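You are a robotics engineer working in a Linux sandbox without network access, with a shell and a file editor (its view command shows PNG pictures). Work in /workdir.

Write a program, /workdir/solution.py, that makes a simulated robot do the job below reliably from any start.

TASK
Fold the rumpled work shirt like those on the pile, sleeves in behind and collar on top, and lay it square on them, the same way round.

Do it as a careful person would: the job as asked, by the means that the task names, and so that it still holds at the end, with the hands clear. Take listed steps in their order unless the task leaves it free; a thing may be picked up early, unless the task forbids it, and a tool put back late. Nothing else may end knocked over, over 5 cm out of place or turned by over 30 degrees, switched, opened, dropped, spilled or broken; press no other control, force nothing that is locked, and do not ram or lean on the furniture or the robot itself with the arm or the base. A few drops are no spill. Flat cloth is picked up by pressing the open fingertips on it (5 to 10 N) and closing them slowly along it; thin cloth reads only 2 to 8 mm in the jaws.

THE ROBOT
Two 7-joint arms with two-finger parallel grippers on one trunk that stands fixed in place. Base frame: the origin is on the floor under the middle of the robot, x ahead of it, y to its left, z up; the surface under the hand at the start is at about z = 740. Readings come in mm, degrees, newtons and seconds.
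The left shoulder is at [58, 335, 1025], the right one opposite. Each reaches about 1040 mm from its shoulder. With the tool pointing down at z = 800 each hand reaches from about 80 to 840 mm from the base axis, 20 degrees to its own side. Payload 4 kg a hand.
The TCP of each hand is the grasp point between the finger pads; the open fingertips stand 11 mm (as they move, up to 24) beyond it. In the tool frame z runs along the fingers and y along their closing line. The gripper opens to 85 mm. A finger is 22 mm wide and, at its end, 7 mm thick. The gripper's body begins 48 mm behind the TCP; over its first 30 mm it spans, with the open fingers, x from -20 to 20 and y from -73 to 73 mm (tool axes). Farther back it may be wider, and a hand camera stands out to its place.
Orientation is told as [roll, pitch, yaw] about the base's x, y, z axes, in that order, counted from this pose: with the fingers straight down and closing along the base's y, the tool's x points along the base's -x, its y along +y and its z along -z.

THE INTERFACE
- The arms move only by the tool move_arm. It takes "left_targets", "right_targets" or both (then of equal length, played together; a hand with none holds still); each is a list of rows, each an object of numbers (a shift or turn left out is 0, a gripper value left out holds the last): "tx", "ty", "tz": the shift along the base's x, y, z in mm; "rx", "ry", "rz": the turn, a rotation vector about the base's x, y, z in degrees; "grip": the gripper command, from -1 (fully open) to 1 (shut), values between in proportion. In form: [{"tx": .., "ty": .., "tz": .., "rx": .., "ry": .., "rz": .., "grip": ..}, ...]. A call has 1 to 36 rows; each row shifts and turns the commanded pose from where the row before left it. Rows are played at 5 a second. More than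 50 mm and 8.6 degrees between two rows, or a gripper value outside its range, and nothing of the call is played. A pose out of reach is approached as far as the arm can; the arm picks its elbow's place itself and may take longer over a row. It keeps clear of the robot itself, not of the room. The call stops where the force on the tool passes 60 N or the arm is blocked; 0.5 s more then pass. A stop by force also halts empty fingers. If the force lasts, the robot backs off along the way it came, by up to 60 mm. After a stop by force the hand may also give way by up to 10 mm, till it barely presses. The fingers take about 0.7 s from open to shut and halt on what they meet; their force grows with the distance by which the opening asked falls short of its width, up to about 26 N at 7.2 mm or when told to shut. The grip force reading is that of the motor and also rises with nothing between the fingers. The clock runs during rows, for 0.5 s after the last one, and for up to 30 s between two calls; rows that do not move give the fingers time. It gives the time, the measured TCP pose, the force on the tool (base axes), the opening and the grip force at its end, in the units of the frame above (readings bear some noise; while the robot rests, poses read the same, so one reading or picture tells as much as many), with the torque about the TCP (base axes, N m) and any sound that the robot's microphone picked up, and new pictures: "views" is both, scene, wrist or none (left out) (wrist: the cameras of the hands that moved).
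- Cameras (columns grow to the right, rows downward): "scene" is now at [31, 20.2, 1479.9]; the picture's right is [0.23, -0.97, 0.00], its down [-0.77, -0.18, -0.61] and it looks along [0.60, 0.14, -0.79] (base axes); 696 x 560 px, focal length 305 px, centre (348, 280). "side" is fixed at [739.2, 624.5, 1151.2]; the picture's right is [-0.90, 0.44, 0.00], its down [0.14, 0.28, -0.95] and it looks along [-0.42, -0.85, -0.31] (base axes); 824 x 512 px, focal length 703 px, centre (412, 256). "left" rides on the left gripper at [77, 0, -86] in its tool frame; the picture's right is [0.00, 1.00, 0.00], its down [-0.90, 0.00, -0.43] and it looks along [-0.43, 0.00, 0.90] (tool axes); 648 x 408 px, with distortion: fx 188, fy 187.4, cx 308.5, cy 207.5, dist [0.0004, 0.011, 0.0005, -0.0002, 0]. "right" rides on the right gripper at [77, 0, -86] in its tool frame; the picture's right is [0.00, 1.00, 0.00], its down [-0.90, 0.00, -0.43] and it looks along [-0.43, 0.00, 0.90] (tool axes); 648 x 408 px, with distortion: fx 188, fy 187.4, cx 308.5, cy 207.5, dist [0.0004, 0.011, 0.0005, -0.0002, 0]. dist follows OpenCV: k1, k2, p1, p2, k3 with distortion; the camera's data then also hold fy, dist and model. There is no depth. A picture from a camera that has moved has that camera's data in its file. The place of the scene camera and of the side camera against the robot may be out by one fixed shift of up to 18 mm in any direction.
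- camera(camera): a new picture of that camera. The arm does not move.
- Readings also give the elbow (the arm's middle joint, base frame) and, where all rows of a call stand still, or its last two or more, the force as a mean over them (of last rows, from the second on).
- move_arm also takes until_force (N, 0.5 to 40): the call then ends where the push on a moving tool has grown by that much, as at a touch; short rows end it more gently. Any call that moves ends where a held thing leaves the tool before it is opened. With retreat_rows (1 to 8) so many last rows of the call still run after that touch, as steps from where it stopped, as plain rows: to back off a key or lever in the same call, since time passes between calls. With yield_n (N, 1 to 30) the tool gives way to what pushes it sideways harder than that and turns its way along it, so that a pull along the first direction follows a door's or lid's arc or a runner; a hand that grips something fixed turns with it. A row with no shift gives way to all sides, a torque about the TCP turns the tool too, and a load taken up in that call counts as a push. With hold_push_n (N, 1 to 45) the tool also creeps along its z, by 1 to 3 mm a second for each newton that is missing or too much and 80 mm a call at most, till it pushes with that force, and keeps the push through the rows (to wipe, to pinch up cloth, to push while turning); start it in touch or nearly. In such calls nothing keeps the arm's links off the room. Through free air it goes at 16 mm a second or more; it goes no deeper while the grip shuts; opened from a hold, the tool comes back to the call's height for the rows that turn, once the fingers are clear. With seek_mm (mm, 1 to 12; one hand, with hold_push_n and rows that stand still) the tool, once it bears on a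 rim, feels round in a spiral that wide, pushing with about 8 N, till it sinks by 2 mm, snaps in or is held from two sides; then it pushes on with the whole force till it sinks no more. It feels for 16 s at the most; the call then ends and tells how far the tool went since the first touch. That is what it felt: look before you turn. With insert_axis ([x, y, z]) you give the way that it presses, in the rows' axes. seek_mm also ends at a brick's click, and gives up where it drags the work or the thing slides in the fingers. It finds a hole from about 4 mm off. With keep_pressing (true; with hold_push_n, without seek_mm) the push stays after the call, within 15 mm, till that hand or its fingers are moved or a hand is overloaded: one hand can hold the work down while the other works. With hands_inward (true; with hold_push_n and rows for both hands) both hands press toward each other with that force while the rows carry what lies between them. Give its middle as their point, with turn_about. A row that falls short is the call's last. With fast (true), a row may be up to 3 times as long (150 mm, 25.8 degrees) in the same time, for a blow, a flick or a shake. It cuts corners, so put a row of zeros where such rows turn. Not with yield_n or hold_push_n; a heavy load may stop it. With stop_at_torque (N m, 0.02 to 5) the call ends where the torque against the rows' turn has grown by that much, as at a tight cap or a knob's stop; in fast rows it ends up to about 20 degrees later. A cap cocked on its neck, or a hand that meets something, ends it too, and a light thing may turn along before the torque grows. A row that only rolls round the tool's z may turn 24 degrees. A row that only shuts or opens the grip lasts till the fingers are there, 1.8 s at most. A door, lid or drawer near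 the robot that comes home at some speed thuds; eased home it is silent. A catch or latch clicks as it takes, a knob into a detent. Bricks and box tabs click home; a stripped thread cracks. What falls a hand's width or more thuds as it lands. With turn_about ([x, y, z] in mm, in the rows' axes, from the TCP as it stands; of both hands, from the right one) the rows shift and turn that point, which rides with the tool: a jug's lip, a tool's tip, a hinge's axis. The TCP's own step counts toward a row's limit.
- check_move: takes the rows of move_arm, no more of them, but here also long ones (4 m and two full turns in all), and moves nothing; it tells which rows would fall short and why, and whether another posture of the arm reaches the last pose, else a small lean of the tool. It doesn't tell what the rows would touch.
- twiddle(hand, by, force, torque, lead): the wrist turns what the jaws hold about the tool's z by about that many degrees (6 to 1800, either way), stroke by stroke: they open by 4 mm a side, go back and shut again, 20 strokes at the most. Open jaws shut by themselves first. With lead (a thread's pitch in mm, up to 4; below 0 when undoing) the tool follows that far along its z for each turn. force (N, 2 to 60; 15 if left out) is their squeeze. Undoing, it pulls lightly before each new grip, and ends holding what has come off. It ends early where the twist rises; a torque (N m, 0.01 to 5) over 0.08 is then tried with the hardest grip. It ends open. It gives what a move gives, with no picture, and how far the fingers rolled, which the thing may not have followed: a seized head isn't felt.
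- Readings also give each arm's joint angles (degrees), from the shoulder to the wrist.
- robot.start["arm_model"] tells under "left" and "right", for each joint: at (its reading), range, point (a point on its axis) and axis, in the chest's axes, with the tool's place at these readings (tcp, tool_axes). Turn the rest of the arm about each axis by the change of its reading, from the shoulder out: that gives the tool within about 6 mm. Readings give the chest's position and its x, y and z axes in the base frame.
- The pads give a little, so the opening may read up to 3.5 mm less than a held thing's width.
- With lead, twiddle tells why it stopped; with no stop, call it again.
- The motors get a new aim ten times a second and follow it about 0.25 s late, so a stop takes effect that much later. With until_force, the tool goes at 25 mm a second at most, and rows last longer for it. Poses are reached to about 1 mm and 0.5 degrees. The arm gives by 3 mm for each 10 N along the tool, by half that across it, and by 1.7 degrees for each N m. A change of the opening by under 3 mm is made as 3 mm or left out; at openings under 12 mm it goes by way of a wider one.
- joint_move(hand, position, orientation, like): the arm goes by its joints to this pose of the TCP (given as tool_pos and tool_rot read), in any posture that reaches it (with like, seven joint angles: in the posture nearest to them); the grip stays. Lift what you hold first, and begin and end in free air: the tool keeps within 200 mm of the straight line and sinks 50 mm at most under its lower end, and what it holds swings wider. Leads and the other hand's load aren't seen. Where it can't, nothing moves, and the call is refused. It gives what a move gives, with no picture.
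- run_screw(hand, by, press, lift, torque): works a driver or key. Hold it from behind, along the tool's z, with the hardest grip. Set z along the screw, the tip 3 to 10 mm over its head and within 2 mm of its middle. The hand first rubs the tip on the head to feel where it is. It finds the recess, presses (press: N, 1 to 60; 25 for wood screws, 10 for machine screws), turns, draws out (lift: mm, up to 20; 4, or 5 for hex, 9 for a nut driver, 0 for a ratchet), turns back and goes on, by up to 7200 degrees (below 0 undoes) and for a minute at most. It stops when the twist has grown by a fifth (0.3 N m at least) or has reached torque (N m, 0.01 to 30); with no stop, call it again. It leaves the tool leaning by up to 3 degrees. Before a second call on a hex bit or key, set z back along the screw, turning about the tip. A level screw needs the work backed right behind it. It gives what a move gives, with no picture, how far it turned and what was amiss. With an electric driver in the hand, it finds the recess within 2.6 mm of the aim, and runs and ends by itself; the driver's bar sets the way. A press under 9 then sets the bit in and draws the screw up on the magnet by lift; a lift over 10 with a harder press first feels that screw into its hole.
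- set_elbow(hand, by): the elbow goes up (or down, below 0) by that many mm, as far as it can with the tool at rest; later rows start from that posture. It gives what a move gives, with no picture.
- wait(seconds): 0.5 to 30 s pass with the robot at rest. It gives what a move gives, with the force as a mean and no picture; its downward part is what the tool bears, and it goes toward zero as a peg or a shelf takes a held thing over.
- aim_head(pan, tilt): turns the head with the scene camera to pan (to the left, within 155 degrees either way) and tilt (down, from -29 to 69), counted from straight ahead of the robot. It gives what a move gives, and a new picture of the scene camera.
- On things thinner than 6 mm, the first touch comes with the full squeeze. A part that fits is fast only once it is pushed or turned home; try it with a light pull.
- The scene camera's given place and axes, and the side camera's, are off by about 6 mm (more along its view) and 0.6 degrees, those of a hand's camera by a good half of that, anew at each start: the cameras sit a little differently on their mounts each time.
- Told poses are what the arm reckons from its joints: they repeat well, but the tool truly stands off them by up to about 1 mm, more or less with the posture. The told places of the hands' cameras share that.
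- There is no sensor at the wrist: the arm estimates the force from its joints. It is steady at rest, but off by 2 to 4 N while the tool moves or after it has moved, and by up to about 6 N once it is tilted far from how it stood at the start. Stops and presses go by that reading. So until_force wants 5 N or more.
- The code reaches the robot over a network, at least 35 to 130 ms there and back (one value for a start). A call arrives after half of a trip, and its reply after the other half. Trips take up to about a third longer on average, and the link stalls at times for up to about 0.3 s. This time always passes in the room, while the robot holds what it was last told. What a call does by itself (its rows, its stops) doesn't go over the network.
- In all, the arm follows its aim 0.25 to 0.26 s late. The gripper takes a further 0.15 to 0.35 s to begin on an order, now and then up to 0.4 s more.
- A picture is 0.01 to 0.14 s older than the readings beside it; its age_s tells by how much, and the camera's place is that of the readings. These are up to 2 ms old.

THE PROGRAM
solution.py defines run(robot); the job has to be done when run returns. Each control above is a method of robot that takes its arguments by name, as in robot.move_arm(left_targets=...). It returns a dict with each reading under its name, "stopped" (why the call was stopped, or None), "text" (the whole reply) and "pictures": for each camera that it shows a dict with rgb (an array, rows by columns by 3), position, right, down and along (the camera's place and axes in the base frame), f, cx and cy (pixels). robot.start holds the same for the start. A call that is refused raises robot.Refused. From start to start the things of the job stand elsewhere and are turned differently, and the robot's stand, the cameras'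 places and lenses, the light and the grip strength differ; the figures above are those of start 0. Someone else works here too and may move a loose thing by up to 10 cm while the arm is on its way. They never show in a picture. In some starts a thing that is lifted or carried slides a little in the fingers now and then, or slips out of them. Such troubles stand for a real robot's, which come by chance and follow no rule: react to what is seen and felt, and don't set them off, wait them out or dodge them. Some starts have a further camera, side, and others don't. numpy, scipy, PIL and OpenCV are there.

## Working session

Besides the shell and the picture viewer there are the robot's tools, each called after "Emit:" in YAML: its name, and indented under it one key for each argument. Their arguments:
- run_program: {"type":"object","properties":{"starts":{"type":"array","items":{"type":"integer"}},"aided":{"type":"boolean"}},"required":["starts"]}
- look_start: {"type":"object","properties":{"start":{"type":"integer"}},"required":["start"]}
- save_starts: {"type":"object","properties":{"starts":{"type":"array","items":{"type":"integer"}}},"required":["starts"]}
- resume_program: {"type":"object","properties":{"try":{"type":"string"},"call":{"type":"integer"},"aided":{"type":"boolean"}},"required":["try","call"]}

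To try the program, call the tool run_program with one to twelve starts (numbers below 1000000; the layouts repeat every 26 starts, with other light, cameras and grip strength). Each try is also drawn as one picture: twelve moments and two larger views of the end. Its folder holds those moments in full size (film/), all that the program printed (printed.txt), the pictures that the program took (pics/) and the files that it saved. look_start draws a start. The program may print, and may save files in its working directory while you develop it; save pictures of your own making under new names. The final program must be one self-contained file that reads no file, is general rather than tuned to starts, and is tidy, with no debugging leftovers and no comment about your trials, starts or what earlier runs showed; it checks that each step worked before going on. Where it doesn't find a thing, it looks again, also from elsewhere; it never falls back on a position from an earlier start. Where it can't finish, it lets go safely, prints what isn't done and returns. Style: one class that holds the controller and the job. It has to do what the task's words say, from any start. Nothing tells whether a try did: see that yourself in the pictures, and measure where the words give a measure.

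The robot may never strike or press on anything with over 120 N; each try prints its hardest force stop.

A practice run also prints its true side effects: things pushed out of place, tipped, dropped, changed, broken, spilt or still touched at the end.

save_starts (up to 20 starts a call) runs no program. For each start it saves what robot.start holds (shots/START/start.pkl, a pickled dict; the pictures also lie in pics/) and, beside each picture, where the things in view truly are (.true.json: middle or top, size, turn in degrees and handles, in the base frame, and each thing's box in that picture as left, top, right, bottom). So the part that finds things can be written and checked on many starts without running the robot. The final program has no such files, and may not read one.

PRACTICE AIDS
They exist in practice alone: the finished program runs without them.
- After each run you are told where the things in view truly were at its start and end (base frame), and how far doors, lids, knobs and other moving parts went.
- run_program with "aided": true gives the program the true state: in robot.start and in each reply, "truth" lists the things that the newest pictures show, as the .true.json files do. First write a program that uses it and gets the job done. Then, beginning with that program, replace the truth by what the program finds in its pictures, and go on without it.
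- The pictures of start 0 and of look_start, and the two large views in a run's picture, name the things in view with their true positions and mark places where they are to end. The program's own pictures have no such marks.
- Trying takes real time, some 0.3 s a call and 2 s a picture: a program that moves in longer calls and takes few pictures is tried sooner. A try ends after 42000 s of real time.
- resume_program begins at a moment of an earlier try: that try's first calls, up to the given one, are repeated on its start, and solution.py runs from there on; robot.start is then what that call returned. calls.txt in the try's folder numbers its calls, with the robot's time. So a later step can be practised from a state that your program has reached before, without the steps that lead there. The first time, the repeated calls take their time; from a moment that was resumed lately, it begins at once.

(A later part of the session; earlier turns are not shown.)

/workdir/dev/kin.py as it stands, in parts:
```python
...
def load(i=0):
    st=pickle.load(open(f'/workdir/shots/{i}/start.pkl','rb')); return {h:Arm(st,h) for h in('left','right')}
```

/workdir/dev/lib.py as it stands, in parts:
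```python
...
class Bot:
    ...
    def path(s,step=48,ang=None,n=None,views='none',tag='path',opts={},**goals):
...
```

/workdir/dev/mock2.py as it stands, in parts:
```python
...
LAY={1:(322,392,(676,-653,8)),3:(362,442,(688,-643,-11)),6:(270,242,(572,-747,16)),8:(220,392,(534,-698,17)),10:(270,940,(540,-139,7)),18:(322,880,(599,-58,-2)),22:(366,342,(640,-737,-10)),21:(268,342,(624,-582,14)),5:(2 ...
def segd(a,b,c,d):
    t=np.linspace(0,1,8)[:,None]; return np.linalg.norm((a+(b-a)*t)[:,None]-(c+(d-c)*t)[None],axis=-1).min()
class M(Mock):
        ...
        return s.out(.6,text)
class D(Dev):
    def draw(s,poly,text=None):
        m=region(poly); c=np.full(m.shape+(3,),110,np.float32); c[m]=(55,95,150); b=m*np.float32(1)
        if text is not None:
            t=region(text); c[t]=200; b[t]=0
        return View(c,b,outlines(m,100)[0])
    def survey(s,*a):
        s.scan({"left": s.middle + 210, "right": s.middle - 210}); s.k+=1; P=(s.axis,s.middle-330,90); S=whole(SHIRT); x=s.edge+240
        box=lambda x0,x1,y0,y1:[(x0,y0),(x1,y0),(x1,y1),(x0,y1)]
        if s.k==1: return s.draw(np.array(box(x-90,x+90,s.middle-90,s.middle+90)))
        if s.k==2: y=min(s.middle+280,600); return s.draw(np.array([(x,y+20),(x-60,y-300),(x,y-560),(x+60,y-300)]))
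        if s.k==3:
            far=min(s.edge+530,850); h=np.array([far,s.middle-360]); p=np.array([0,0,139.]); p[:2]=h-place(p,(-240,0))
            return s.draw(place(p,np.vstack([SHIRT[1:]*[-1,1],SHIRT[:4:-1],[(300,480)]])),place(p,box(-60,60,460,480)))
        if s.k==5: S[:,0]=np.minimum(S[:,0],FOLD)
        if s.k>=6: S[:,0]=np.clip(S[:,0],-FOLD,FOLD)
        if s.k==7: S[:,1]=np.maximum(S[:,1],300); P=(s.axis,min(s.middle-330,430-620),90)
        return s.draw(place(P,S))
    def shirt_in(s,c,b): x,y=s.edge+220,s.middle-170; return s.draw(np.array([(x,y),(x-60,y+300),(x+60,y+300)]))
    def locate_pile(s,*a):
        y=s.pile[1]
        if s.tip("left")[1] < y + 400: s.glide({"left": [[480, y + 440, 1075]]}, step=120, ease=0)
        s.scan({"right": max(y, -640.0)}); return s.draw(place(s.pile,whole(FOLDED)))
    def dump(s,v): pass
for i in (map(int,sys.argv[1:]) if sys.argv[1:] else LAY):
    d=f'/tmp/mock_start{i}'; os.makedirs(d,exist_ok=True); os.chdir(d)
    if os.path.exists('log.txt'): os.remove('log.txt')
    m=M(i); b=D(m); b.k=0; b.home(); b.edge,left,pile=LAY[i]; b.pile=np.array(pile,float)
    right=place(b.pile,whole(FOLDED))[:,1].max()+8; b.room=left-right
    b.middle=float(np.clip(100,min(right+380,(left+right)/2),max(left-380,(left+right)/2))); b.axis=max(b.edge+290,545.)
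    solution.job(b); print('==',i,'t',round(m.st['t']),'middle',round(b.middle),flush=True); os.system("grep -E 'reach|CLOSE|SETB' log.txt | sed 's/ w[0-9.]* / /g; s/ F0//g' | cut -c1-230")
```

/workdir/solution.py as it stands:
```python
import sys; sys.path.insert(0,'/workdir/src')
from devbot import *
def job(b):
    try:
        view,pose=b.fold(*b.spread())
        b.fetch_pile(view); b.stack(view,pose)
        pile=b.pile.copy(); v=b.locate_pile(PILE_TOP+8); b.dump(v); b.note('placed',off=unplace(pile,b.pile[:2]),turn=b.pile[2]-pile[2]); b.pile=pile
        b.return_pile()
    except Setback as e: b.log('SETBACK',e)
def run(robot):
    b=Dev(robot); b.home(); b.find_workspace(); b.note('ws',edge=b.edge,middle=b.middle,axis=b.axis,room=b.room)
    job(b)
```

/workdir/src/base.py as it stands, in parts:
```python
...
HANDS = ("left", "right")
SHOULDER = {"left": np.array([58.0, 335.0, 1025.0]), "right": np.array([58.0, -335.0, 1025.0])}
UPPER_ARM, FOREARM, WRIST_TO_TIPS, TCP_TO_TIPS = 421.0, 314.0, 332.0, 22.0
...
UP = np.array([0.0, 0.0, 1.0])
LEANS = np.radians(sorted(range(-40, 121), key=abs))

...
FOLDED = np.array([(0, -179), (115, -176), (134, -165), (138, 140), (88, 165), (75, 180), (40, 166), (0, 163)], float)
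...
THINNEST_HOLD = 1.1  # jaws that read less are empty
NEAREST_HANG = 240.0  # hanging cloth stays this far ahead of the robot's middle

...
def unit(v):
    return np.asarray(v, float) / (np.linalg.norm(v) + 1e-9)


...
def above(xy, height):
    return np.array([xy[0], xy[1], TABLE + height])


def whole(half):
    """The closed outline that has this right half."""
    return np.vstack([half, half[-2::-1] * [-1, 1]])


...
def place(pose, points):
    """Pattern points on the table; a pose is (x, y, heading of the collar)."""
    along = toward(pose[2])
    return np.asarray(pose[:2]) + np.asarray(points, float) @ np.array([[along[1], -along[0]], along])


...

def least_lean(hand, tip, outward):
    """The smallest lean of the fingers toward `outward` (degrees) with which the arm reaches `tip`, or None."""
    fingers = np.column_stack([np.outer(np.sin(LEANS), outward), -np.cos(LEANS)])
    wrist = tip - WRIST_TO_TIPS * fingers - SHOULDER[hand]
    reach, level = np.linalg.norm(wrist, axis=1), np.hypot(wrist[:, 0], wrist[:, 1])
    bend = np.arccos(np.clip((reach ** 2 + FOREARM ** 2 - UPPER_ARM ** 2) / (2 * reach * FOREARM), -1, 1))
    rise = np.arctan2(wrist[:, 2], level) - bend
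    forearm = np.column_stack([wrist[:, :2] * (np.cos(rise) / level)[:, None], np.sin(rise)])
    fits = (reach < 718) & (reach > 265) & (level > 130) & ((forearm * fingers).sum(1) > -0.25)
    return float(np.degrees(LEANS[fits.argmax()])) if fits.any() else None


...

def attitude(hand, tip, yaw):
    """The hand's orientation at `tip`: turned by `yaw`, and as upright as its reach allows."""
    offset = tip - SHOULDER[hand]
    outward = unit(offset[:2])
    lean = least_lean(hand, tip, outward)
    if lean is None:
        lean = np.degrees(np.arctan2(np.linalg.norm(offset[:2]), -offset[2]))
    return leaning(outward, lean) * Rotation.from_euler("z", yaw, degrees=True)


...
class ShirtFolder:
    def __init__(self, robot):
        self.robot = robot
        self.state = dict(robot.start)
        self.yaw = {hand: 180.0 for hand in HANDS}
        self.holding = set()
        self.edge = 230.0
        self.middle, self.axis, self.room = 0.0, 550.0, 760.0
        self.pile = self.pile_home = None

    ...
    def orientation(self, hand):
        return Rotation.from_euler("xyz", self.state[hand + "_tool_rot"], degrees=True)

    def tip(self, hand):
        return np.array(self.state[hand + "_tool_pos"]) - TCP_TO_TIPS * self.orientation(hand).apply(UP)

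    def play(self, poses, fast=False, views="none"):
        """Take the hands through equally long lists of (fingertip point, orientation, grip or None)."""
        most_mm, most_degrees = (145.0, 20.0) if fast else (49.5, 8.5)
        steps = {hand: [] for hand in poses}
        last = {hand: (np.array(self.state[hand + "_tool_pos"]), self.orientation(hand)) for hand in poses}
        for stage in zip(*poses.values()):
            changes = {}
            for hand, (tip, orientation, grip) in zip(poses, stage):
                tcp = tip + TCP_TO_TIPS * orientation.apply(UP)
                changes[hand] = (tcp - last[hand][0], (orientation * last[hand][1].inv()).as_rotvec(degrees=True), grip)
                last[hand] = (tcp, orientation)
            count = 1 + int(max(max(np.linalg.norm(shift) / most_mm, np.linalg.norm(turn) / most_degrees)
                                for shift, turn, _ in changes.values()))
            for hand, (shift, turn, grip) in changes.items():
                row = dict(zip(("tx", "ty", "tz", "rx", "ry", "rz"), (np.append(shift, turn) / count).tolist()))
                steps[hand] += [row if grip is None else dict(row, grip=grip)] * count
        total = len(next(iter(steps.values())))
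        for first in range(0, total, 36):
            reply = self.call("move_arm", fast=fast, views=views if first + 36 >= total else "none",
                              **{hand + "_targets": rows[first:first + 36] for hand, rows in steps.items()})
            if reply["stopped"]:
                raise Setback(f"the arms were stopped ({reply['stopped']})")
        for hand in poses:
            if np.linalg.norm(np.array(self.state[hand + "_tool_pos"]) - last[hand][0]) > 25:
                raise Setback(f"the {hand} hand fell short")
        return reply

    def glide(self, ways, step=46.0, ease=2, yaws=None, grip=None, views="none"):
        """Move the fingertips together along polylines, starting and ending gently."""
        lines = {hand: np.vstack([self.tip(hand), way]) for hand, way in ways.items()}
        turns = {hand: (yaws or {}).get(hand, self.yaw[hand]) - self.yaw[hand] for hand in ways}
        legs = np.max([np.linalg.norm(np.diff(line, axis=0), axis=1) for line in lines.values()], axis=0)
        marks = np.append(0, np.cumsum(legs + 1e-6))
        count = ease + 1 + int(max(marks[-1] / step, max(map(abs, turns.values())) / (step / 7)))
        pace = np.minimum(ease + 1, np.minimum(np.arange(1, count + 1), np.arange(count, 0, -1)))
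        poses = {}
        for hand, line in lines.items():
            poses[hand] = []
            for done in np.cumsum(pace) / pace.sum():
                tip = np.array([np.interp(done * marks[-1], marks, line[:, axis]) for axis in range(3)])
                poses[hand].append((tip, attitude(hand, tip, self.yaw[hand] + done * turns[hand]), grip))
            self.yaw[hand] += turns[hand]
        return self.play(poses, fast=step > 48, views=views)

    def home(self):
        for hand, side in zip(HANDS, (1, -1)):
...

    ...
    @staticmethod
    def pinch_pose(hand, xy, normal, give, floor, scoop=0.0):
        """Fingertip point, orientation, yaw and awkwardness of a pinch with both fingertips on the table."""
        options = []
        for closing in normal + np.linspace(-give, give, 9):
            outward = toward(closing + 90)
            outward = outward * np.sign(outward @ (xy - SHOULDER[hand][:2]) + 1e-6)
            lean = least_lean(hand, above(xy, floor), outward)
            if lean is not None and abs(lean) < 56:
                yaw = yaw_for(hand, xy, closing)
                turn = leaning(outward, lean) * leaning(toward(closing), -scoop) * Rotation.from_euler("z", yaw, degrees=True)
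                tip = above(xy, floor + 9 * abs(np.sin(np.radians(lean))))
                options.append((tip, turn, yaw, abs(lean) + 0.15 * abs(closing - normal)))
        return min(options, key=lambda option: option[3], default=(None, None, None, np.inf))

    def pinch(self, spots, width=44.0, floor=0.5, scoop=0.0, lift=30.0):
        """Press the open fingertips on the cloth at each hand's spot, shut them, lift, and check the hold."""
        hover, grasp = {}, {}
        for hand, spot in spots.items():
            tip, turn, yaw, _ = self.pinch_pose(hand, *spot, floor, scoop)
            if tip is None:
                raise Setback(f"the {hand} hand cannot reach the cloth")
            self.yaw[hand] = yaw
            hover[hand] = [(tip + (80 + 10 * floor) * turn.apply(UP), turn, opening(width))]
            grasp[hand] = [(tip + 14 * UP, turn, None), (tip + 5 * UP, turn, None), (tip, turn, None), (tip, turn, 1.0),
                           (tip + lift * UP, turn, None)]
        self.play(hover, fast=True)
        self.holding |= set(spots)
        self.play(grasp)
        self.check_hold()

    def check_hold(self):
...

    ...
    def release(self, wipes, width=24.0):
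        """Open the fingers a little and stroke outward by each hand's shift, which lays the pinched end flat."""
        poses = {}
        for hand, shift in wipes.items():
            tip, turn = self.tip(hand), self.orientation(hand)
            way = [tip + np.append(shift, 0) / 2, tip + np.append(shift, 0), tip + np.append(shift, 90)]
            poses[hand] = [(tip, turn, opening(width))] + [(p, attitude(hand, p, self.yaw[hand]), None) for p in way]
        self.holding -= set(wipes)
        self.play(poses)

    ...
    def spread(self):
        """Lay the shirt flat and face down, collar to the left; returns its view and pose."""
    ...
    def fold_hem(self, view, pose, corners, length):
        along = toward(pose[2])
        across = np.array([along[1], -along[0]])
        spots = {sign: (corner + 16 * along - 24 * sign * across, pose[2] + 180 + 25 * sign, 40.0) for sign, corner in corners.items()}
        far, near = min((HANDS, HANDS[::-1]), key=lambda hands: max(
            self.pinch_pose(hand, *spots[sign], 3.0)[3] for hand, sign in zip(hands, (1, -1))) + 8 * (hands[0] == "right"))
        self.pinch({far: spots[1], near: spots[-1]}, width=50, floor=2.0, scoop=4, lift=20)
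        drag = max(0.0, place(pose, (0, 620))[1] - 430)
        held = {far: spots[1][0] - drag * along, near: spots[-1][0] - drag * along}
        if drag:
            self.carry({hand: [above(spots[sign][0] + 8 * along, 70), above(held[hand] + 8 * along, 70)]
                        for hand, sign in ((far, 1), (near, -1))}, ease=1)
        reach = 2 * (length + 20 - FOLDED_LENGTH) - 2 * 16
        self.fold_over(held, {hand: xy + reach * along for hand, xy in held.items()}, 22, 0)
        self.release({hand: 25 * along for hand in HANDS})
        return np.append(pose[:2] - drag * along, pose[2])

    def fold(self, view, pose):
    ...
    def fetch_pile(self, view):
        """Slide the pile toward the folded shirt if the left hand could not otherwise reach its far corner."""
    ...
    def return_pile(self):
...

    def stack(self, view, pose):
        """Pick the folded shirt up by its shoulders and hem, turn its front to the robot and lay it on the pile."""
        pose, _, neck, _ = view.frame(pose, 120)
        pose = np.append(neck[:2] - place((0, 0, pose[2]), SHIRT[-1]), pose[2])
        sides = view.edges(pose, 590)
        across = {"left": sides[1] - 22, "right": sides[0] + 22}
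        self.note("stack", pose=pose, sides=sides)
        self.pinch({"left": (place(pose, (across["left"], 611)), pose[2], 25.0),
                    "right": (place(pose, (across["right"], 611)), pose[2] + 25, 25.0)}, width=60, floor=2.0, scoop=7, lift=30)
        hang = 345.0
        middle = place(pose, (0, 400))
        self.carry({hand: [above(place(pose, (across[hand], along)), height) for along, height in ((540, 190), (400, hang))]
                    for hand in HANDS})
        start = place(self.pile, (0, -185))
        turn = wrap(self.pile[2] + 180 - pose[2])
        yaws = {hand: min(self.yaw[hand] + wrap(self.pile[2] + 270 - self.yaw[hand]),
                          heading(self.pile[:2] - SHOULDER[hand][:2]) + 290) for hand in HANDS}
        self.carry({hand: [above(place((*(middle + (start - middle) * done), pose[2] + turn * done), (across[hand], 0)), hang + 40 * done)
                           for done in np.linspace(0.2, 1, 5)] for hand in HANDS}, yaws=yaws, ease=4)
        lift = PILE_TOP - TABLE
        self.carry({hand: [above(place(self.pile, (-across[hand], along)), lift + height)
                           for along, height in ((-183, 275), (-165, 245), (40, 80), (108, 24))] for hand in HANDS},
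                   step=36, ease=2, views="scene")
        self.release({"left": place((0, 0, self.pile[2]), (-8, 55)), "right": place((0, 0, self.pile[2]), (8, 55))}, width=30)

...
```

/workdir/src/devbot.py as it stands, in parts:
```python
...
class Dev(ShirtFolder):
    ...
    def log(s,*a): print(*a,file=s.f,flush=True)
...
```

```bash
cd /workdir; ls runs/008_start7 runs/008_start7/film runs/008_start7/pics | head -80; tail -30 runs/008_start7/log.txt | cut -c1-220; cat dev/maps.py dev/pics.py dev/montage.py
```

```text
runs/008_start7:
calls.txt
film
film.png
log.txt
map03.png
map10.png
map16.png
map22.png
map29.png
map35.png
pics
printed.txt
solution.py

runs/008_start7/film:
00_0s.png
01_17s.png
02_41s.png
03_55s.png
04_69s.png
05_84s.png
06_104s.png
07_118s.png
08_132s.png
09_150s.png
10_176s.png
11_194s.png

runs/008_start7/pics:
037_scene.json
037_scene.png
038_left.json
038_left.png
038_right.json
038_right.png
039_left.json
039_left.png
039_right.json
039_right.png
043_scene.json
043_scene.png
047_left.json
047_left.png
047_right.json
047_right.png
048_left.json
048_left.png
048_right.json
048_right.png
055_left.json
055_left.png
055_right.json
055_right.png
057_left.json
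057_left.png
057_right.json
057_right.png
063_left.json
063_left.png
063_right.json
063_right.png
064_left.json
064_left.png
064_right.json
064_right.png
069_scene.json
069_scene.png
072_left.json
072_left.png
072_right.json
072_right.png
074_left.json
074_left.png
074_right.json
074_right.png
077_scene.json
077_scene.png
079_left.json
079_left.png
#16 [133.8|719s] survey(3) L[400, 250, 1102] w85.2 F[0, 1, 0] R[400, -190, 1102] w85.2 F[1, 1, 4] 
     T [[206, -195, 750], [194, 103, 741], [748, 113, 756], [773, -221, 753]] neck [866, 63, 742] 0.7 780.0
#17 [137.2|727s] over(5) L[224, -180, 875] w39.6 F[1, 0, -1] R[756, -221, 876] w40.4 F[1, 0, 3] 
#18 [140.9|819s] pinch(7) L[224, -181, 778] w2.8 F[0, 1, 0] R[757, -223, 778] w5.6 F[2, 1, 4] 
#19 [143.5|901s] fold(10) L[225, -55, 776] w2.4 F[0, 2, 1] R[755, -21, 776] w5.6 F[1, 1, 4] 
#20 [145.1|943s] wipe(5) L[225, -20, 866] w21.6 F[0, 1, 0] R[753, 13, 865] w22.4 F[1, 0, 1] 
#21 [147.6|956s] survey(4) L[400, 250, 1102] w85.2 F[0, 1, 0] R[400, -190, 1102] w84.8 F[2, 1, 4] 
     T [[213, -19, 759], [195, 96, 740], [747, 112, 755], [775, 5, 760]] neck [865, 55, 742] 0.53 782.0
#22 [149.8|962s] survey(3) L[687, 250, 1101] w85.2 F[-2, 1, 1] R[688, -191, 1102] w84.8 F[0, -1, 4] 
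     T [[213, -19, 759], [195, 96, 740], [747, 112, 755], [775, 5, 760]] neck [865, 55, 742] 0.53 782.0
#23 [153.0|970s] over(5) L[796, 153, 876] w40.0 F[-1, 0, 1] R[793, -101, 875] w39.6 F[2, 0, 4] 
#24 [160.8|1176s] pinch(7) L[796, 154, 786] w2.4 F[1, 1, -1] R[793, -102, 785] w0.8 F[2, 2, 4] 
#25 [165.7|1290s] hang(18) L[502, 159, 1349] w2.4 F[0, 1, -1] R[501, -100, 1349] w0.8 F[1, 2, 3] 
     T [[396, 25, 754], [347, 132, 746], [466, 110, 1112], [539, 228, 872]] neck [584, 157, 1222] 0.14 1337.0
#26 [171.5|1448s] drape(21) L[396, 155, 778] w2.4 F[3, 2, 7] R[396, -96, 776] w0.8 F[0, 0, 4] 
#27 [173.9|1534s] wipe(5) L[348, 156, 865] w21.6 F[0, 0, 0] R[351, -96, 867] w21.6 F[1, 1, 3] 
#28 [175.5|1551s] survey(5) L[401, 250, 1103] w85.2 F[-1, 2, 0] R[400, -189, 1102] w85.2 F[1, -2, 2] 
     T [[397, 37, 760], [350, 132, 746], [607, 141, 797], [641, 266, 744]] neck [496, 112, 807] 0.19 841.0
#29 [178.1|1558s] survey(3) L[688, 250, 1102] w85.2 F[0, 1, -1] R[687, -191, 1102] w85.2 F[1, 0, 2] 
     T [[397, 37, 760], [350, 132, 746], [607, 141, 797], [641, 266, 744]] neck [496, 112, 807] 0.19 841.0
#30 [180.1|1563s] over(4) L[688, 250, 1102] w85.2 F[-2, 1, -1] R[469, 6, 878] w55.2 F[0, -2, 4] 
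#31 [184.2|1662s] pinch(7) L[688, 251, 1102] w85.2 F[0, 1, 0] R[470, 6, 782] w4.4 F[1, 0, 2] 
#32 [186.8|1735s] drag(10) L[688, 251, 1102] w85.2 F[0, 1, 0] R[470, -178, 788] w4.4 F[1, 1, 5] 
     T [[418, -181, 794], [338, -48, 746], [575, 44, 786], [643, 236, 751]] neck [483, -16, 791] 0.23 828.0
#33 [188.5|1787s] wipe(5) L[688, 251, 1102] w85.2 F[0, 0, 0] R[470, -224, 877] w35.6 F[0, -1, 5] 
#34 [191.5|1814s] survey(3) L[688, 251, 1101] w85.2 F[0, 1, 0] R[686, -190, 1102] w84.8 F[-1, 1, 4] 
     T [[433, -192, 771], [338, -48, 746], [576, 45, 785], [643, 236, 751]] neck [484, -16, 791] 0.24 828.0
#35 [194.0|1822s] survey(3) L[400, 250, 1102] w85.2 F[0, 1, 0] R[402, -190, 1102] w84.8 F[1, 1, 4] 
     T [[433, -192, 771], [338, -48, 746], [576, 45, 785], [643, 236, 751]] neck [484, -16, 791] 0.24 828.0
wall 1798425660.2643166
import sys,cv2,numpy as np
out,cols,sc=sys.argv[1],int(sys.argv[2]),float(sys.argv[3]); ims=[]
for f in sys.argv[4:]:
    im=cv2.imread(f)[:,250:750].copy(); im=cv2.resize(im,None,fx=sc,fy=sc,interpolation=cv2.INTER_AREA if sc<1 else cv2.INTER_CUBIC)
    cv2.putText(im,f.replace('runs/','').replace('.png',''),(4,14),0,.45,(0,255,255),1); ims.append(im)
while len(ims)%cols: ims.append(ims[0]*0)
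cv2.imwrite(f'view/{out}.png',np.vstack([np.hstack(ims[i:i+cols]) for i in range(0,len(ims),cols)]))
# usage: pics.py out cols scale cam crop(x0,y0,x1,y1|-) run...   : all pictures of a camera (after start) in the runs
import sys,glob,cv2; sys.path.insert(0,'/workdir/dev')
from montage import montage
out,cols,scale,cam,crop=sys.argv[1:6]
ims=[];lab=[]
for r in sys.argv[6:]:
    for f in sorted(glob.glob(f'/workdir/runs/{r}/pics/*_{cam}.png') if '/' not in r else glob.glob('/workdir/runs/'+r.replace('/','/pics/')+'*.png')):
        if '/000_' in f: continue
        im=cv2.imread(f)
        if crop!='-': x0,y0,x1,y1=map(int,crop.split(',')); im=im[y0:y1,x0:x1]
        ims.append(im); lab.append(f.split('/')[3].replace('_start','/')+' '+f.split('/')[-1][:-4])
cv2.imwrite('/workdir/view/'+out+'.png',montage(ims,int(cols),float(scale),lab))
import sys, cv2, numpy as np
def montage(ims, cols, scale=1.0, labels=None):
    ims=[cv2.resize(i,None,fx=scale,fy=scale,interpolation=cv2.INTER_AREA if scale<1 else cv2.INTER_CUBIC) if scale!=1 else i.copy() for i in ims]
    ims=[i if i.ndim==3 else cv2.cvtColor(i,cv2.COLOR_GRAY2BGR) for i in ims]
    h=max(i.shape[0] for i in ims); w=max(i.shape[1] for i in ims)
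    rows=(len(ims)+cols-1)//cols
    out=np.zeros((rows*h,cols*w,3),np.uint8)
    for k,i in enumerate(ims):
        y,x=k//cols*h,k%cols*w
        out[y:y+i.shape[0],x:x+i.shape[1]]=i
        if labels: cv2.putText(out,str(labels[k]),(x+4,y+16),0,0.5,(0,255,255),1,cv2.LINE_AA)
    return out
if __name__=='__main__':
    out,cols,scale=sys.argv[1],int(sys.argv[2]),float(sys.argv[3])
    fs=sys.argv[4:]
    cv2.imwrite(out,montage([cv2.imread(f) for f in fs],cols,scale,['/'.join(f.split('/')[-3::2]) for f in fs]))
```

```bash
cd /workdir; python3 dev/maps.py a 4 0.8 runs/008_start7/map{10,16,22,29}.png; python3 dev/montage.py view/b.png 2 0.8 runs/008_start7/pics/{069,077}_scene.png
```

```text
(no output)
```

View /workdir/view/a.png

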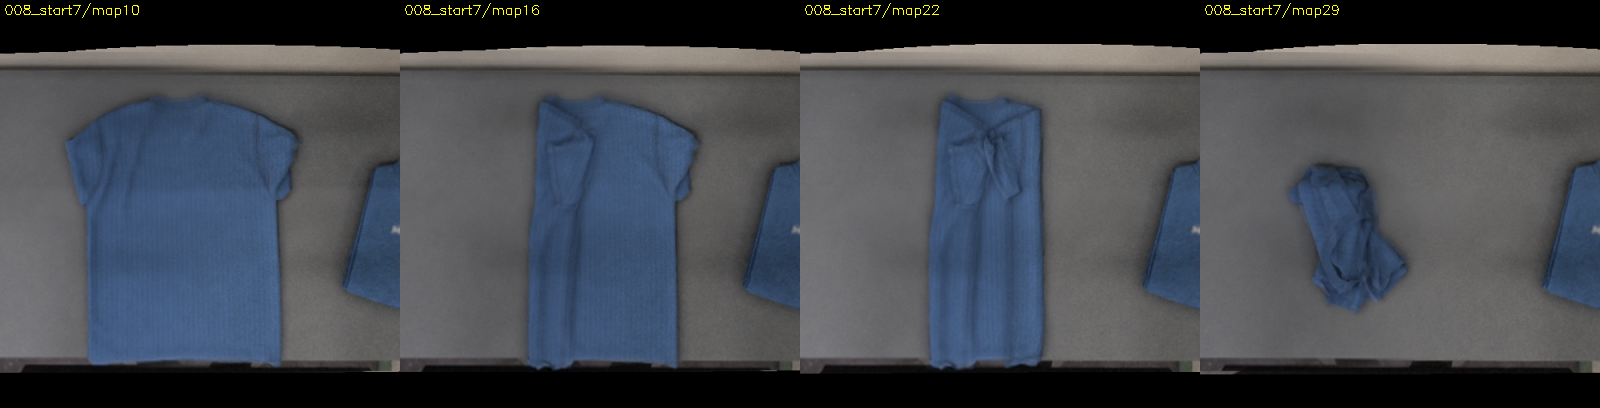

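View /workdir/view/b.png

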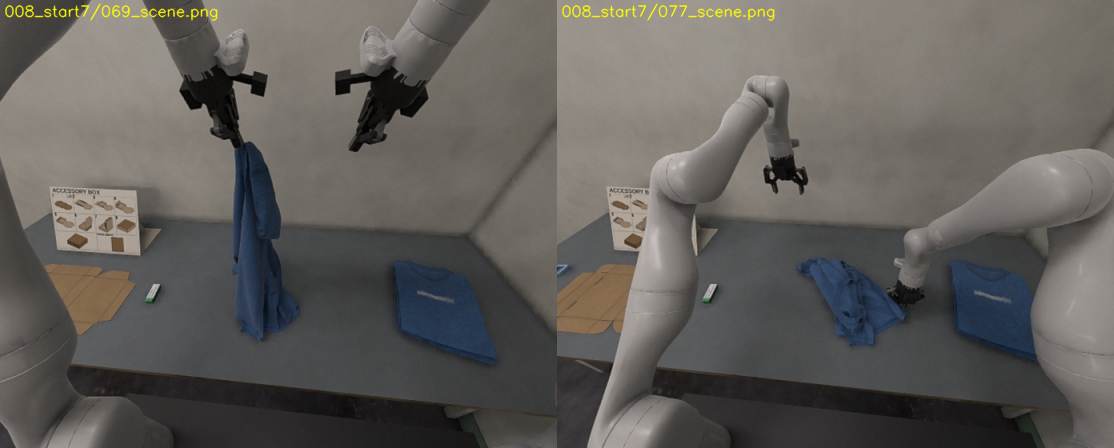

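```bash
cd /workdir; python3 - <<'E'
s=open('src/base.py').read()
def rep(a,b,n=1):
    global s
    assert s.count(a)==n,(a,s.count(a)); s=s.replace(a,b)
rep('''def least_lean(hand, tip, outward):
    """The smallest lean of the fingers toward `outward` (degrees) with which the arm reaches `tip`, or None."""
    fingers = np.column_stack([np.outer(np.sin(LEANS), outward), -np.cos(LEANS)])
    wrist = tip - WRIST_TO_TIPS * fingers - SHOULDER[hand]
    reach, level = np.linalg.norm(wrist, axis=1), np.hypot(wrist[:, 0], wrist[:, 1])
''','''def least_lean(hand, tip, outward, wanted=0.0):
    """The lean of the fingers toward `outward` nearest to the wanted one with which the arm reaches `tip`, or None."""
    leans = LEANS[np.argsort(np.abs(LEANS - np.radians(wanted)), kind="stable")]
    fingers = np.column_stack([np.outer(np.sin(leans), outward), -np.cos(leans)])
    wrist = tip - WRIST_TO_TIPS * fingers - SHOULDER[hand]
    reach = np.linalg.norm(wrist, axis=1)
    level = np.copysign(np.hypot(wrist[:, 0], wrist[:, 1]) + 1e-6, wrist[:, :2] @ (tip - SHOULDER[hand])[:2])
''')
rep('''    fits = (reach < 718) & (reach > 265) & (level > 130) & ((forearm * fingers).sum(1) > -0.25)
    return float(np.degrees(LEANS[fits.argmax()])) if fits.any() else None''','''    fits = (reach < 718) & (reach > 275) & ((forearm * fingers).sum(1) > -0.25)
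    return float(np.degrees(leans[fits.argmax()])) if fits.any() else None''')
rep("LEANS = np.radians(sorted(range(-40, 121), key=abs))","LEANS = np.radians(np.arange(-40, 121))")
rep('''def attitude(hand, tip, yaw):
    """The hand's orientation at `tip`: turned by `yaw`, and as upright as its reach allows."""''','''def attitude(hand, tip, yaw, lean=0.0):
    """The hand's orientation at `tip`: turned by `yaw`, and as near to this outward lean as its reach allows."""''')
rep("    lean = least_lean(hand, tip, outward)\n    if lean is None:","    lean = least_lean(hand, tip, outward, lean)\n    if lean is None:")
rep('''        self.yaw = {hand: 180.0 for hand in HANDS}
''','''        self.yaw = {hand: 180.0 for hand in HANDS}
        self.lean = {hand: 0.0 for hand in HANDS}
''')
rep("def glide(self, ways, step=46.0, ease=2, yaws=None, grip=None, views=\"none\"):","def glide(self, ways, step=46.0, ease=2, yaws=None, straighten=False, views=\"none\"):")
rep('''                poses[hand].append((tip, attitude(hand, tip, self.yaw[hand] + done * turns[hand]), grip))
            self.yaw[hand] += turns[hand]
''','''                lean = self.lean[hand] * (1 - done * straighten)
                poses[hand].append((tip, attitude(hand, tip, self.yaw[hand] + done * turns[hand], lean), None))
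            self.yaw[hand] += turns[hand]
            self.lean[hand] = lean
''')
rep("def pinch_pose(hand, xy, normal, give, floor, scoop=0.0):","def pinch_pose(hand, xy, normal, give, floor, scoop=0.0, wanted=0.0):")
rep("lean = least_lean(hand, above(xy, floor), outward)","lean = least_lean(hand, above(xy, floor), outward, wanted)")
rep("abs(lean) + 0.15 * abs(closing - normal)","abs(lean - wanted) + 0.15 * abs(closing - normal)")
rep("tip, turn, yaw, _ = self.pinch_pose(hand, *spot, floor, scoop)","tip, turn, yaw, _ = self.pinch_pose(hand, *spot, floor, scoop, self.lean[hand])")
rep('''[(p, attitude(hand, p, self.yaw[hand]), None) for p in way]
''','''[
                (p, attitude(hand, p, self.yaw[hand], self.lean[hand]), None) for p in way]
            self.lean[hand] = 0.0
''')
rep('''        self.pinch({far: spots[1], near: spots[-1]}, width=50''','''        self.lean[near] = DUCK
        self.pinch({far: spots[1], near: spots[-1]}, width=50''')
rep('''        self.pinch({"left": (place(pose, (across["left"], 611))''','''        self.lean["right"] = DUCK
        self.pinch({"left": (place(pose, (across["left"], 611))''')
rep("yaws=yaws, ease=4)","yaws=yaws, ease=4, straighten=True)")
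rep('''NEAREST_HANG =''','''DUCK = 30.0  # the lean with which one hand works under the other arm
NEAREST_HANG =''')
open('src/base.py','w').write(s)
E
time python3 dev/mock2.py 2>&1 | cut -c1-200 | tail -90
```

```text
== 1 t 149 middle 12
#45 [95.1|1] pinch<fold_hem(5) L[452, -287, 833] t30 j3,7:28,-44 R[726, -308, 842] t3 j3,7:-7,23  CLOSE 14 (4, 1, 0)
#46 [96.9|1] pinch<fold_hem(6) L[500, -302, 766] t30 j3,7:27,-42 R[724, -302, 762] t3 j3,7:-7,23  CLOSE 23 (0, 1, 0)
#57 [119.9|2] pinch<stack(4) L[726, 306, 841] t6 j3,7:22,11 R[448, 283, 832] t30 j3,7:5,-63  CLOSE -23 (3, 0, 1)
#58 [121.7|2] pinch<stack(6) L[726, 293, 772] t6 j3,7:21,12 R[498, 293, 777] t30 j3,7:5,-60  CLOSE -9 (0, 0, 1)
#59 [124.9|2] stack<job(13) L[725, 83, 1085] t18 j3,7:27,-14 R[498, 83, 1085] t30 j3,7:-25,-28  CLOSE 21 (0, 0, 1)
== 3 t 148 middle 62
#45 [94.7|1] pinch<fold_hem(5) L[492, -237, 833] t30 j3,7:26,-40 R[766, -258, 841] t3 j3,7:-9,20  CLOSE 31 (4, 2, 0)
#46 [96.5|1] pinch<fold_hem(6) L[540, -252, 766] t30 j3,7:24,-38 R[764, -252, 762] t3 j3,7:-9,19  CLOSE 33 (0, 1, 0)
#57 [119.7|2] pinch<stack(4) L[766, 355, 841] t6 j3,7:14,8 R[488, 333, 832] t30 j3,7:4,-55  CLOSE -40 (3, 0, 1)
#58 [121.5|2] pinch<stack(6) L[766, 343, 772] t6 j3,7:14,9 R[538, 343, 776] t30 j3,7:4,-50  CLOSE -35 (0, 0, 1)
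#59 [124.7|2] stack<job(13) L[766, 132, 1085] t22 j3,7:19,-11 R[538, 132, 1085] t30 j3,7:-18,-27  CLOSE -1 (0, 0, 1)
== 6 t 147 middle -138
#45 [95.9|1] pinch<fold_hem(5) L[413, -415, 833] t30 j3,7:2,-23 R[675, -458, 842] t3 j3,7:12,45  CLOSE 1 (4, 1, 0)
#46 [97.7|1] pinch<fold_hem(6) L[448, -452, 766] t30 j3,7:1,-20 R[672, -452, 762] t3 j3,7:11,46  CLOSE 12 (0, 1, 0)
#47 [102.1|1] fold_over<fold_hem(19) L[448, 117, 762] t30 j3,7:9,13 R[672, 116, 762] t9 j3,7:14,-7  CLOSE 32 (2, 1, 0)
== 8 t 147 middle 12
#45 [95.1|1] pinch<fold_hem(4) L[384, -287, 833] t30 j3,7:38,-43 R[659, -308, 842] t4 j3,7:-2,26  CLOSE 9 (3, 1, 0)
#46 [96.9|1] pinch<fold_hem(6) L[432, -302, 766] t30 j3,7:35,-42 R[656, -302, 762] t3 j3,7:-2,26  CLOSE 19 (0, 1, 0)
#57 [118.7|2] pinch<stack(5) L[658, 305, 841] t6 j3,7:50,29 R[380, 284, 832] t30 j3,7:8,-69  CLOSE -61 (4, 0, 1)
#58 [120.5|2] pinch<stack(6) L[658, 293, 772] t6 j3,7:48,31 R[430, 294, 776] t30 j3,7:8,-67  CLOSE -41 (0, 0, 1)
#59 [123.7|2] stack<job(13) L[657, 83, 1085] t9 j3,7:56,-9 R[430, 83, 1085] t30 j3,7:-26,-31  CLOSE -17 (0, 0, 1)
#66 [138.9|2] slide_pile<return_pile(4) L[480, 59, 1075] t0 j3,7:71,-60 R[522, -150, 887] t15 j3,7:37,-91  CLOSE 37 (3, 2, 1)
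== 10 t 131 middle 403
#45 [96.5|1] pinch<fold_hem(4) L[675, 84, 842] t3 j3,7:76,-26 R[400, 105, 833] t30 j3,7:5,-116  CLOSE -80 (2, 0, 1)
#46 [98.3|1] pinch<fold_hem(6) L[672, 90, 762] t4 j3,7:74,-22 R[448, 90, 766] t30 j3,7:8,-117  CLOSE -73 (1, 0, 1)
#47 [101.1|1] fold_hem<fold(11) L[672, -165, 810] t14 j3,7:73,-47 R[448, -166, 810] t28 j3,7:31,-99  CLOSE -51 (0, 0, 1)
#48 [105.3|1] fold_over<fold_hem(18) L[672, 395, 762] t0 j3,7:72,17 R[448, 394, 762] t30 j3,7:-36,-114  CLOSE -82 (13, 0, 1)
#49 [106.9|1] release<fold_hem(5) L[672, 420, 852] t0 j3,7:76,15 R[448, 419, 852] t30 j3,7:-41,-106  CLOSE -69 (4, 0, 1)
#50 [108.1|2] scan<survey(3) L[420, 613, 1075] t0 j3,7:84,71 R[420, 193, 1075] t6 j3,7:-51,-67  CLOSE -69 (0, 0, 1)
#54 [112.9|2] pinch<stack(5) L[673, 433, 841] t7 j3,7:68,42 R[397, 406, 833] t30 j3,7:-40,-62  CLOSE -71 (4, 0, 1)
#55 [114.7|2] pinch<stack(6) L[674, 421, 772] t6 j3,7:66,44 R[446, 421, 776] t30 j3,7:-41,-47  CLOSE -63 (0, 0, 1)
#56 [117.9|2] stack<job(13) L[673, 211, 1085] t5 j3,7:75,6 R[446, 210, 1085] t30 j3,7:-64,-52  CLOSE -80 (5, 0, 1)
#57 [121.7|2] stack<job(16) L[342, -48, 1125] t0 j3,7:100,-80 R[370, -275, 1125] t0 j3,7:-117,35  CLOSE -20 (0, 0, 2)
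== 18 t 131 middle 470
#45 [96.3|1] pinch<fold_hem(4) L[727, 150, 842] t3 j3,7:46,-32 R[452, 171, 833] t30 j3,7:-5,-112  CLOSE -66 (3, 0, 1)
#46 [98.1|1] pinch<fold_hem(6) L[724, 156, 762] t3 j3,7:46,-28 R[500, 156, 766] t30 j3,7:-3,-112  CLOSE -62 (0, 0, 1)
#47 [101.3|1] fold_hem<fold(13) L[723, -166, 810] t21 j3,7:44,-48 R[500, -166, 810] t29 j3,7:26,-97  CLOSE -27 (0, 0, 1)
#48 [105.5|2] fold_over<fold_hem(18) L[723, 395, 762] t0 j3,7:44,0 R[500, 394, 762] t30 j3,7:-37,-105  CLOSE -16 (14, 0, 1)
#49 [107.1|2] release<fold_hem(5) L[723, 420, 852] t0 j3,7:45,-1 R[500, 418, 852] t30 j3,7:-41,-97  CLOSE -29 (4, 0, 1)
#50 [108.3|2] scan<survey(3) L[472, 680, 1075] t0 j3,7:46,56 R[472, 260, 1075] t19 j3,7:-48,-66  CLOSE 20 (0, 0, 1)
#54 [112.9|2] pinch<stack(4) L[725, 434, 841] t7 j3,7:38,25 R[454, 396, 832] t30 j3,7:-42,-50  CLOSE -51 (3, 0, 1)
#55 [114.7|2] pinch<stack(6) L[726, 422, 772] t6 j3,7:37,27 R[498, 421, 776] t30 j3,7:-43,-37  CLOSE -32 (0, 0, 1)
#56 [117.7|2] stack<job(12) L[725, 211, 1085] t13 j3,7:45,0 R[498, 210, 1085] t30 j3,7:-62,-33  CLOSE -20 (5, 0, 2)
#57 [121.5|2] stack<job(16) L[418, 63, 1125] t0 j3,7:66,-89 R[410, -166, 1125] t0 j3,7:-91,29  CLOSE 28 (0, 1, 2)
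== 22 t 148 middle -38
#45 [94.7|1] pinch<fold_hem(5) L[496, -337, 833] t30 j3,7:15,-48 R[770, -358, 842] t3 j3,7:3,28  CLOSE -33 (4, 2, 0)
#46 [96.5|1] pinch<fold_hem(6) L[544, -352, 766] t30 j3,7:14,-45 R[768, -352, 762] t4 j3,7:3,30  CLOSE -33 (0, 1, 0)
#47 [101.3|2] fold_over<fold_hem(21) L[544, 217, 762] t30 j3,7:3,5 R[768, 216, 762] t34 j3,7:5,-10  CLOSE 4 (0, 1, 0)
#57 [119.7|2] pinch<stack(5) L[768, 255, 841] t7 j3,7:-1,-2 R[492, 233, 832] t30 j3,7:22,-47  CLOSE 30 (4, 0, 1)
#58 [121.5|2] pinch<stack(6) L[770, 243, 772] t7 j3,7:-1,-2 R[542, 243, 777] t30 j3,7:20,-45  CLOSE 31 (0, 0, 1)
== 21 t 146 middle -32
#45 [95.3|1] pinch<fold_hem(5) L[398, -331, 833] t30 j3,7:37,-45 R[673, -352, 842] t3 j3,7:-3,29  CLOSE -17 (4, 1, 0)
#46 [97.1|1] pinch<fold_hem(6) L[446, -346, 767] t30 j3,7:35,-44 R[670, -346, 762] t3 j3,7:-3,29  CLOSE -1 (0, 1, 0)
#47 [101.9|2] fold_over<fold_hem(21) L[446, 223, 763] t23 j3,7:-13,34 R[669, 222, 762] t20 j3,7:0,-17  CLOSE 43 (0, 1, 0)
#53 [109.7|2] slide_pile<fetch_pile(4) L[678, 178, 1075] t7 j3,7:46,-2 R[621, -771, 888] t0 j3,7:56,-35  row 3 right out of reach row 0 5 1 [-35.  72.  56.   7. -54. 103. -35.]
#57 [118.7|2] pinch<stack(4) L[672, 262, 841] t7 j3,7:39,19 R[394, 239, 832] t30 j3,7:47,-36  CLOSE -15 (3, 0, 1)
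#58 [120.5|2] pinch<stack(6) L[672, 249, 772] t6 j3,7:37,21 R[444, 249, 777] t30 j3,7:43,-34  CLOSE -5 (0, 0, 1)
#59 [123.7|2] stack<job(13) L[671, 39, 1085] t14 j3,7:45,-14 R[444, 38, 1085] t30 j3,7:28,-12  CLOSE 18 (0, 0, 1)
== 5 t 96 middle 404
#45 [96.3|1] pinch<fold_hem(5) L[675, 136, 841] t1 j3,7:106,-80 R[384, 105, 833] t30 j3,7:-2,-122  row 4 left out of reach row 0 56 12 [175. -71. 106.  51.  65.  91. -80.]
SETBACK the left hand fell short
== 11 t 144 middle 64
#57 [117.3|2] pinch<stack(6) L[658, 357, 841] t7 j3,7:52,34 R[380, 335, 832] t30 j3,7:15,-61  CLOSE -83 (5, 0, 1)
#58 [119.1|2] pinch<stack(6) L[658, 345, 772] t6 j3,7:49,36 R[430, 345, 776] t30 j3,7:15,-59  CLOSE -66 (0, 0, 1)
#59 [122.3|2] stack<job(13) L[657, 134, 1085] t6 j3,7:58,-4 R[430, 134, 1085] t30 j3,7:-11,-30  CLOSE -39 (0, 0, 1)
#60 [127.1|2] stack<job(21) L[255, -343, 1125] t21 j3,7:66,-107 R[295, -567, 1125] t0 j3,7:70,148  CLOSE 36 (0, 0, 2)
#61 [130.7|2] stack<job(15) L[543, -292, 803] t15 j3,7:60,-84 R[583, -516, 803] t0 j3,7:49,148  CLOSE 40 (4, 1, 0)
#66 [137.9|2] slide_pile<return_pile(5) L[480, 17, 1075] t0 j3,7:72,-58 R[450, -195, 887] t15 j3,7:110,-44  CLOSE 13 (2, 0, 0)
#68 [143.3|2] scan<locate_pile(5) L[480, 17, 1075] t0 j3,7:72,-58 R[370, -483, 1075] t0 j3,7:99,56  CLOSE 41 (1, 1, 0)
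== 25 t 96 middle 332
#45 [96.3|1] pinch<fold_hem(5) L[717, 129, 853] t4 j3,7:105,-88 R[399, 33, 832] t30 j3,7:12,-117  row 3 left out of reach row 0 30 6 [175. -76.  80.  50.  88. 106. -71.]
SETBACK the left hand fell short
== 20 t 148 middle -88
#45 [95.3|1] pinch<fold_hem(5) L[451, -379, 833] t30 j3,7:12,-42 R[723, -408, 841] t3 j3,7:5,36  CLOSE -26 (4, 1, 0)
#46 [97.1|1] pinch<fold_hem(6) L[496, -402, 766] t30 j3,7:11,-39 R[720, -402, 762] t3 j3,7:5,36  CLOSE -10 (0, 1, 0)
#47 [101.7|1] fold_over<fold_hem(20) L[496, 167, 762] t30 j3,7:5,6 R[719, 167, 762] t21 j3,7:7,-9  CLOSE 33 (0, 1, 0)
real	0m23.223s
user	0m22.883s
sys	0m0.579s
```

```bash
cd /workdir; python3 - <<'E'
s=open('dev/mock2.py').read()
i,j=s.index('class D(Dev):'),s.index('for i in (map')
lay=s[s.index('LAY='):s.index('def segd')]
open('dev/dry.py','w').write("import sys; sys.path[:0]=['/workdir/src']\nfrom devbot import *\nimport base\n"+lay+s[i:j]+'''    def check_hold(s): pass
    def call(s,control,**k):
        if 'views' in k: k['views']='none'
        if control=='camera': return {'pictures':{'right':None}}
        r=dict(super().call(control,**k)); r['pictures']={'left':None,'right':None}
        s.log('        J',*[np.round(s.state[h+'_joint angles']).astype(int).tolist() for h in HANDS],'swivel',*[round(s.swivel(h)) for h in HANDS])
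        open('texts.txt','a').write(f"#{s.n}\\n{r['text']}\\n")
        return r
    def setup(b,i):
        base.top_view=lambda *a:(0,0)
        b.k=0; b.home(); b.edge,left,pile=LAY[i]; b.pile=np.array(pile,float)
        right=place(b.pile,whole(FOLDED))[:,1].max()+8; b.room=left-right
        b.middle=float(np.clip(100,min(right+380,(left+right)/2),max(left-380,(left+right)/2))); b.axis=max(b.edge+290,545.)
''')
s=s[:i]+'''for i in (map(int,sys.argv[1:]) if sys.argv[1:] else LAY):
    d=f'/tmp/mock_start{i}'; os.makedirs(d,exist_ok=True); os.chdir(d)
    if os.path.exists('log.txt'): os.remove('log.txt')
    m=M(i); b=D(m); b.setup(i)
    solution.job(b); print('==',i,'t',round(m.st['t']),'middle',round(b.middle),flush=True); os.system("grep -E 'reach|CLOSE|SETB' log.txt | sed 's/ w[0-9.]* / /g; s/ F0//g' | cut -c1-230")
'''
s=s.replace(lay,'from dry import *\n')
open('dev/mock2.py','w').write(s)
s=open('src/base.py').read()
s=s.replace('''    def play(self, poses''','''    def swivel(self, hand):
        """By how many degrees the elbow stands turned from its highest place; positive is away from the other arm."""
        wrist = self.tip(hand) + WRIST_TO_TIPS * self.orientation(hand).apply(UP) - SHOULDER[hand]
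        elbow = self.state[hand + "_elbow"] - SHOULDER[hand]
        sideways = unit(np.cross(UP, wrist))
        turn = np.degrees(np.arctan2(elbow @ sideways, elbow @ np.cross(unit(wrist), sideways)))
        return float(turn if hand == "left" else -turn)

    def play(self, poses''')
open('src/base.py','w').write(s)
E
cp solution.py dev/sol_full.py
cat > solution.py <<'E'
import sys; sys.path[:0]=['/workdir/src','/workdir/dev']
from dry import *
def job(b):
    try:
        view,pose=b.fold(*b.spread())
        b.fetch_pile(view); b.stack(view,pose)
        b.return_pile()
    except Setback as e: b.log('SETBACK',e)
class R(D):
    def play(s,*a,**k):
        try: return super().play(*a,**k)
        except Setback as e: s.log('IGNORED',e); return {'pictures':{'left':None,'right':None}}
def run(robot):
    import pickle
    p=np.array(robot.start['left_tool_pos']+robot.start['right_tool_pos'])
    def key(i):
        st=pickle.load(open(f'/workdir/shots/{i}/start.pkl','rb')); return np.abs(np.array(st['left_tool_pos']+st['right_tool_pos'])-p).sum()
    i=min(LAY,key=key)
    base.TABLE+=95; base.PILE_TOP+=95
    b=R(robot); b.log('layout',i,key(i)); b.setup(i); job(b)
E
python3 dev/mock2.py 18 | cut -c1-150 | head -4; grep -A1 -E '^#(30|40|44) ' /tmp/mock_start18/log.txt
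```

```text
== 18 t 127 middle 470
#44 [96.2|1] pinch<fold_hem(4) L[727, 150, 842] t3 j3,7:46,-32 R[452, 171, 833] t30 j3,7:-5,-112  CLOSE -66 (3, 0, 1)
#45 [98.0|1] pinch<fold_hem(6) L[724, 156, 762] t3 j3,7:46,-28 R[500, 156, 766] t30 j3,7:-3,-112  CLOSE -62 (0, 0, 1)
#46 [101.2|1] fold_hem<fold(13) L[723, -166, 810] t21 j3,7:44,-48 R[500, -166, 810] t29 j3,7:26,-97  CLOSE -27 (0, 0, 1)
#30 [72.2|1] scan<survey(3) L[708, 679, 1075] w85.0 t21 F0 j3,7:36,37 R[708, 260, 1075] w85.0 t43 F0 j3,7:-14,-46 
        J [-20, 49, 36, 29, -31, 86, 37] [39, 54, -14, 28, 15, 55, -46] swivel -30 16
--
#40 [90.2|1] fold_over<fold_side(12) L[613, 684, 754] w4 t0 F0 j3,7:43,27 R[566, 157, 754] w4 t0 F0 j3,7:-43,79 
        J [-17, 67, 43, 54, -41, 72, 27] [35, 75, -43, 32, 42, 80, 79] swivel -38 44
--
#44 [96.2|1] pinch<fold_hem(4) L[727, 150, 842] w50.0 t3 F0 j3,7:46,-32 R[452, 171, 833] w50.0 t30 F0 j3,7:-5,-112  CLOSE -66 (3, 0, 1)
        J [24, 70, 46, 24, -39, 95, -32] [65, 52, -5, 70, 40, 61, -112] swivel -42 6
```

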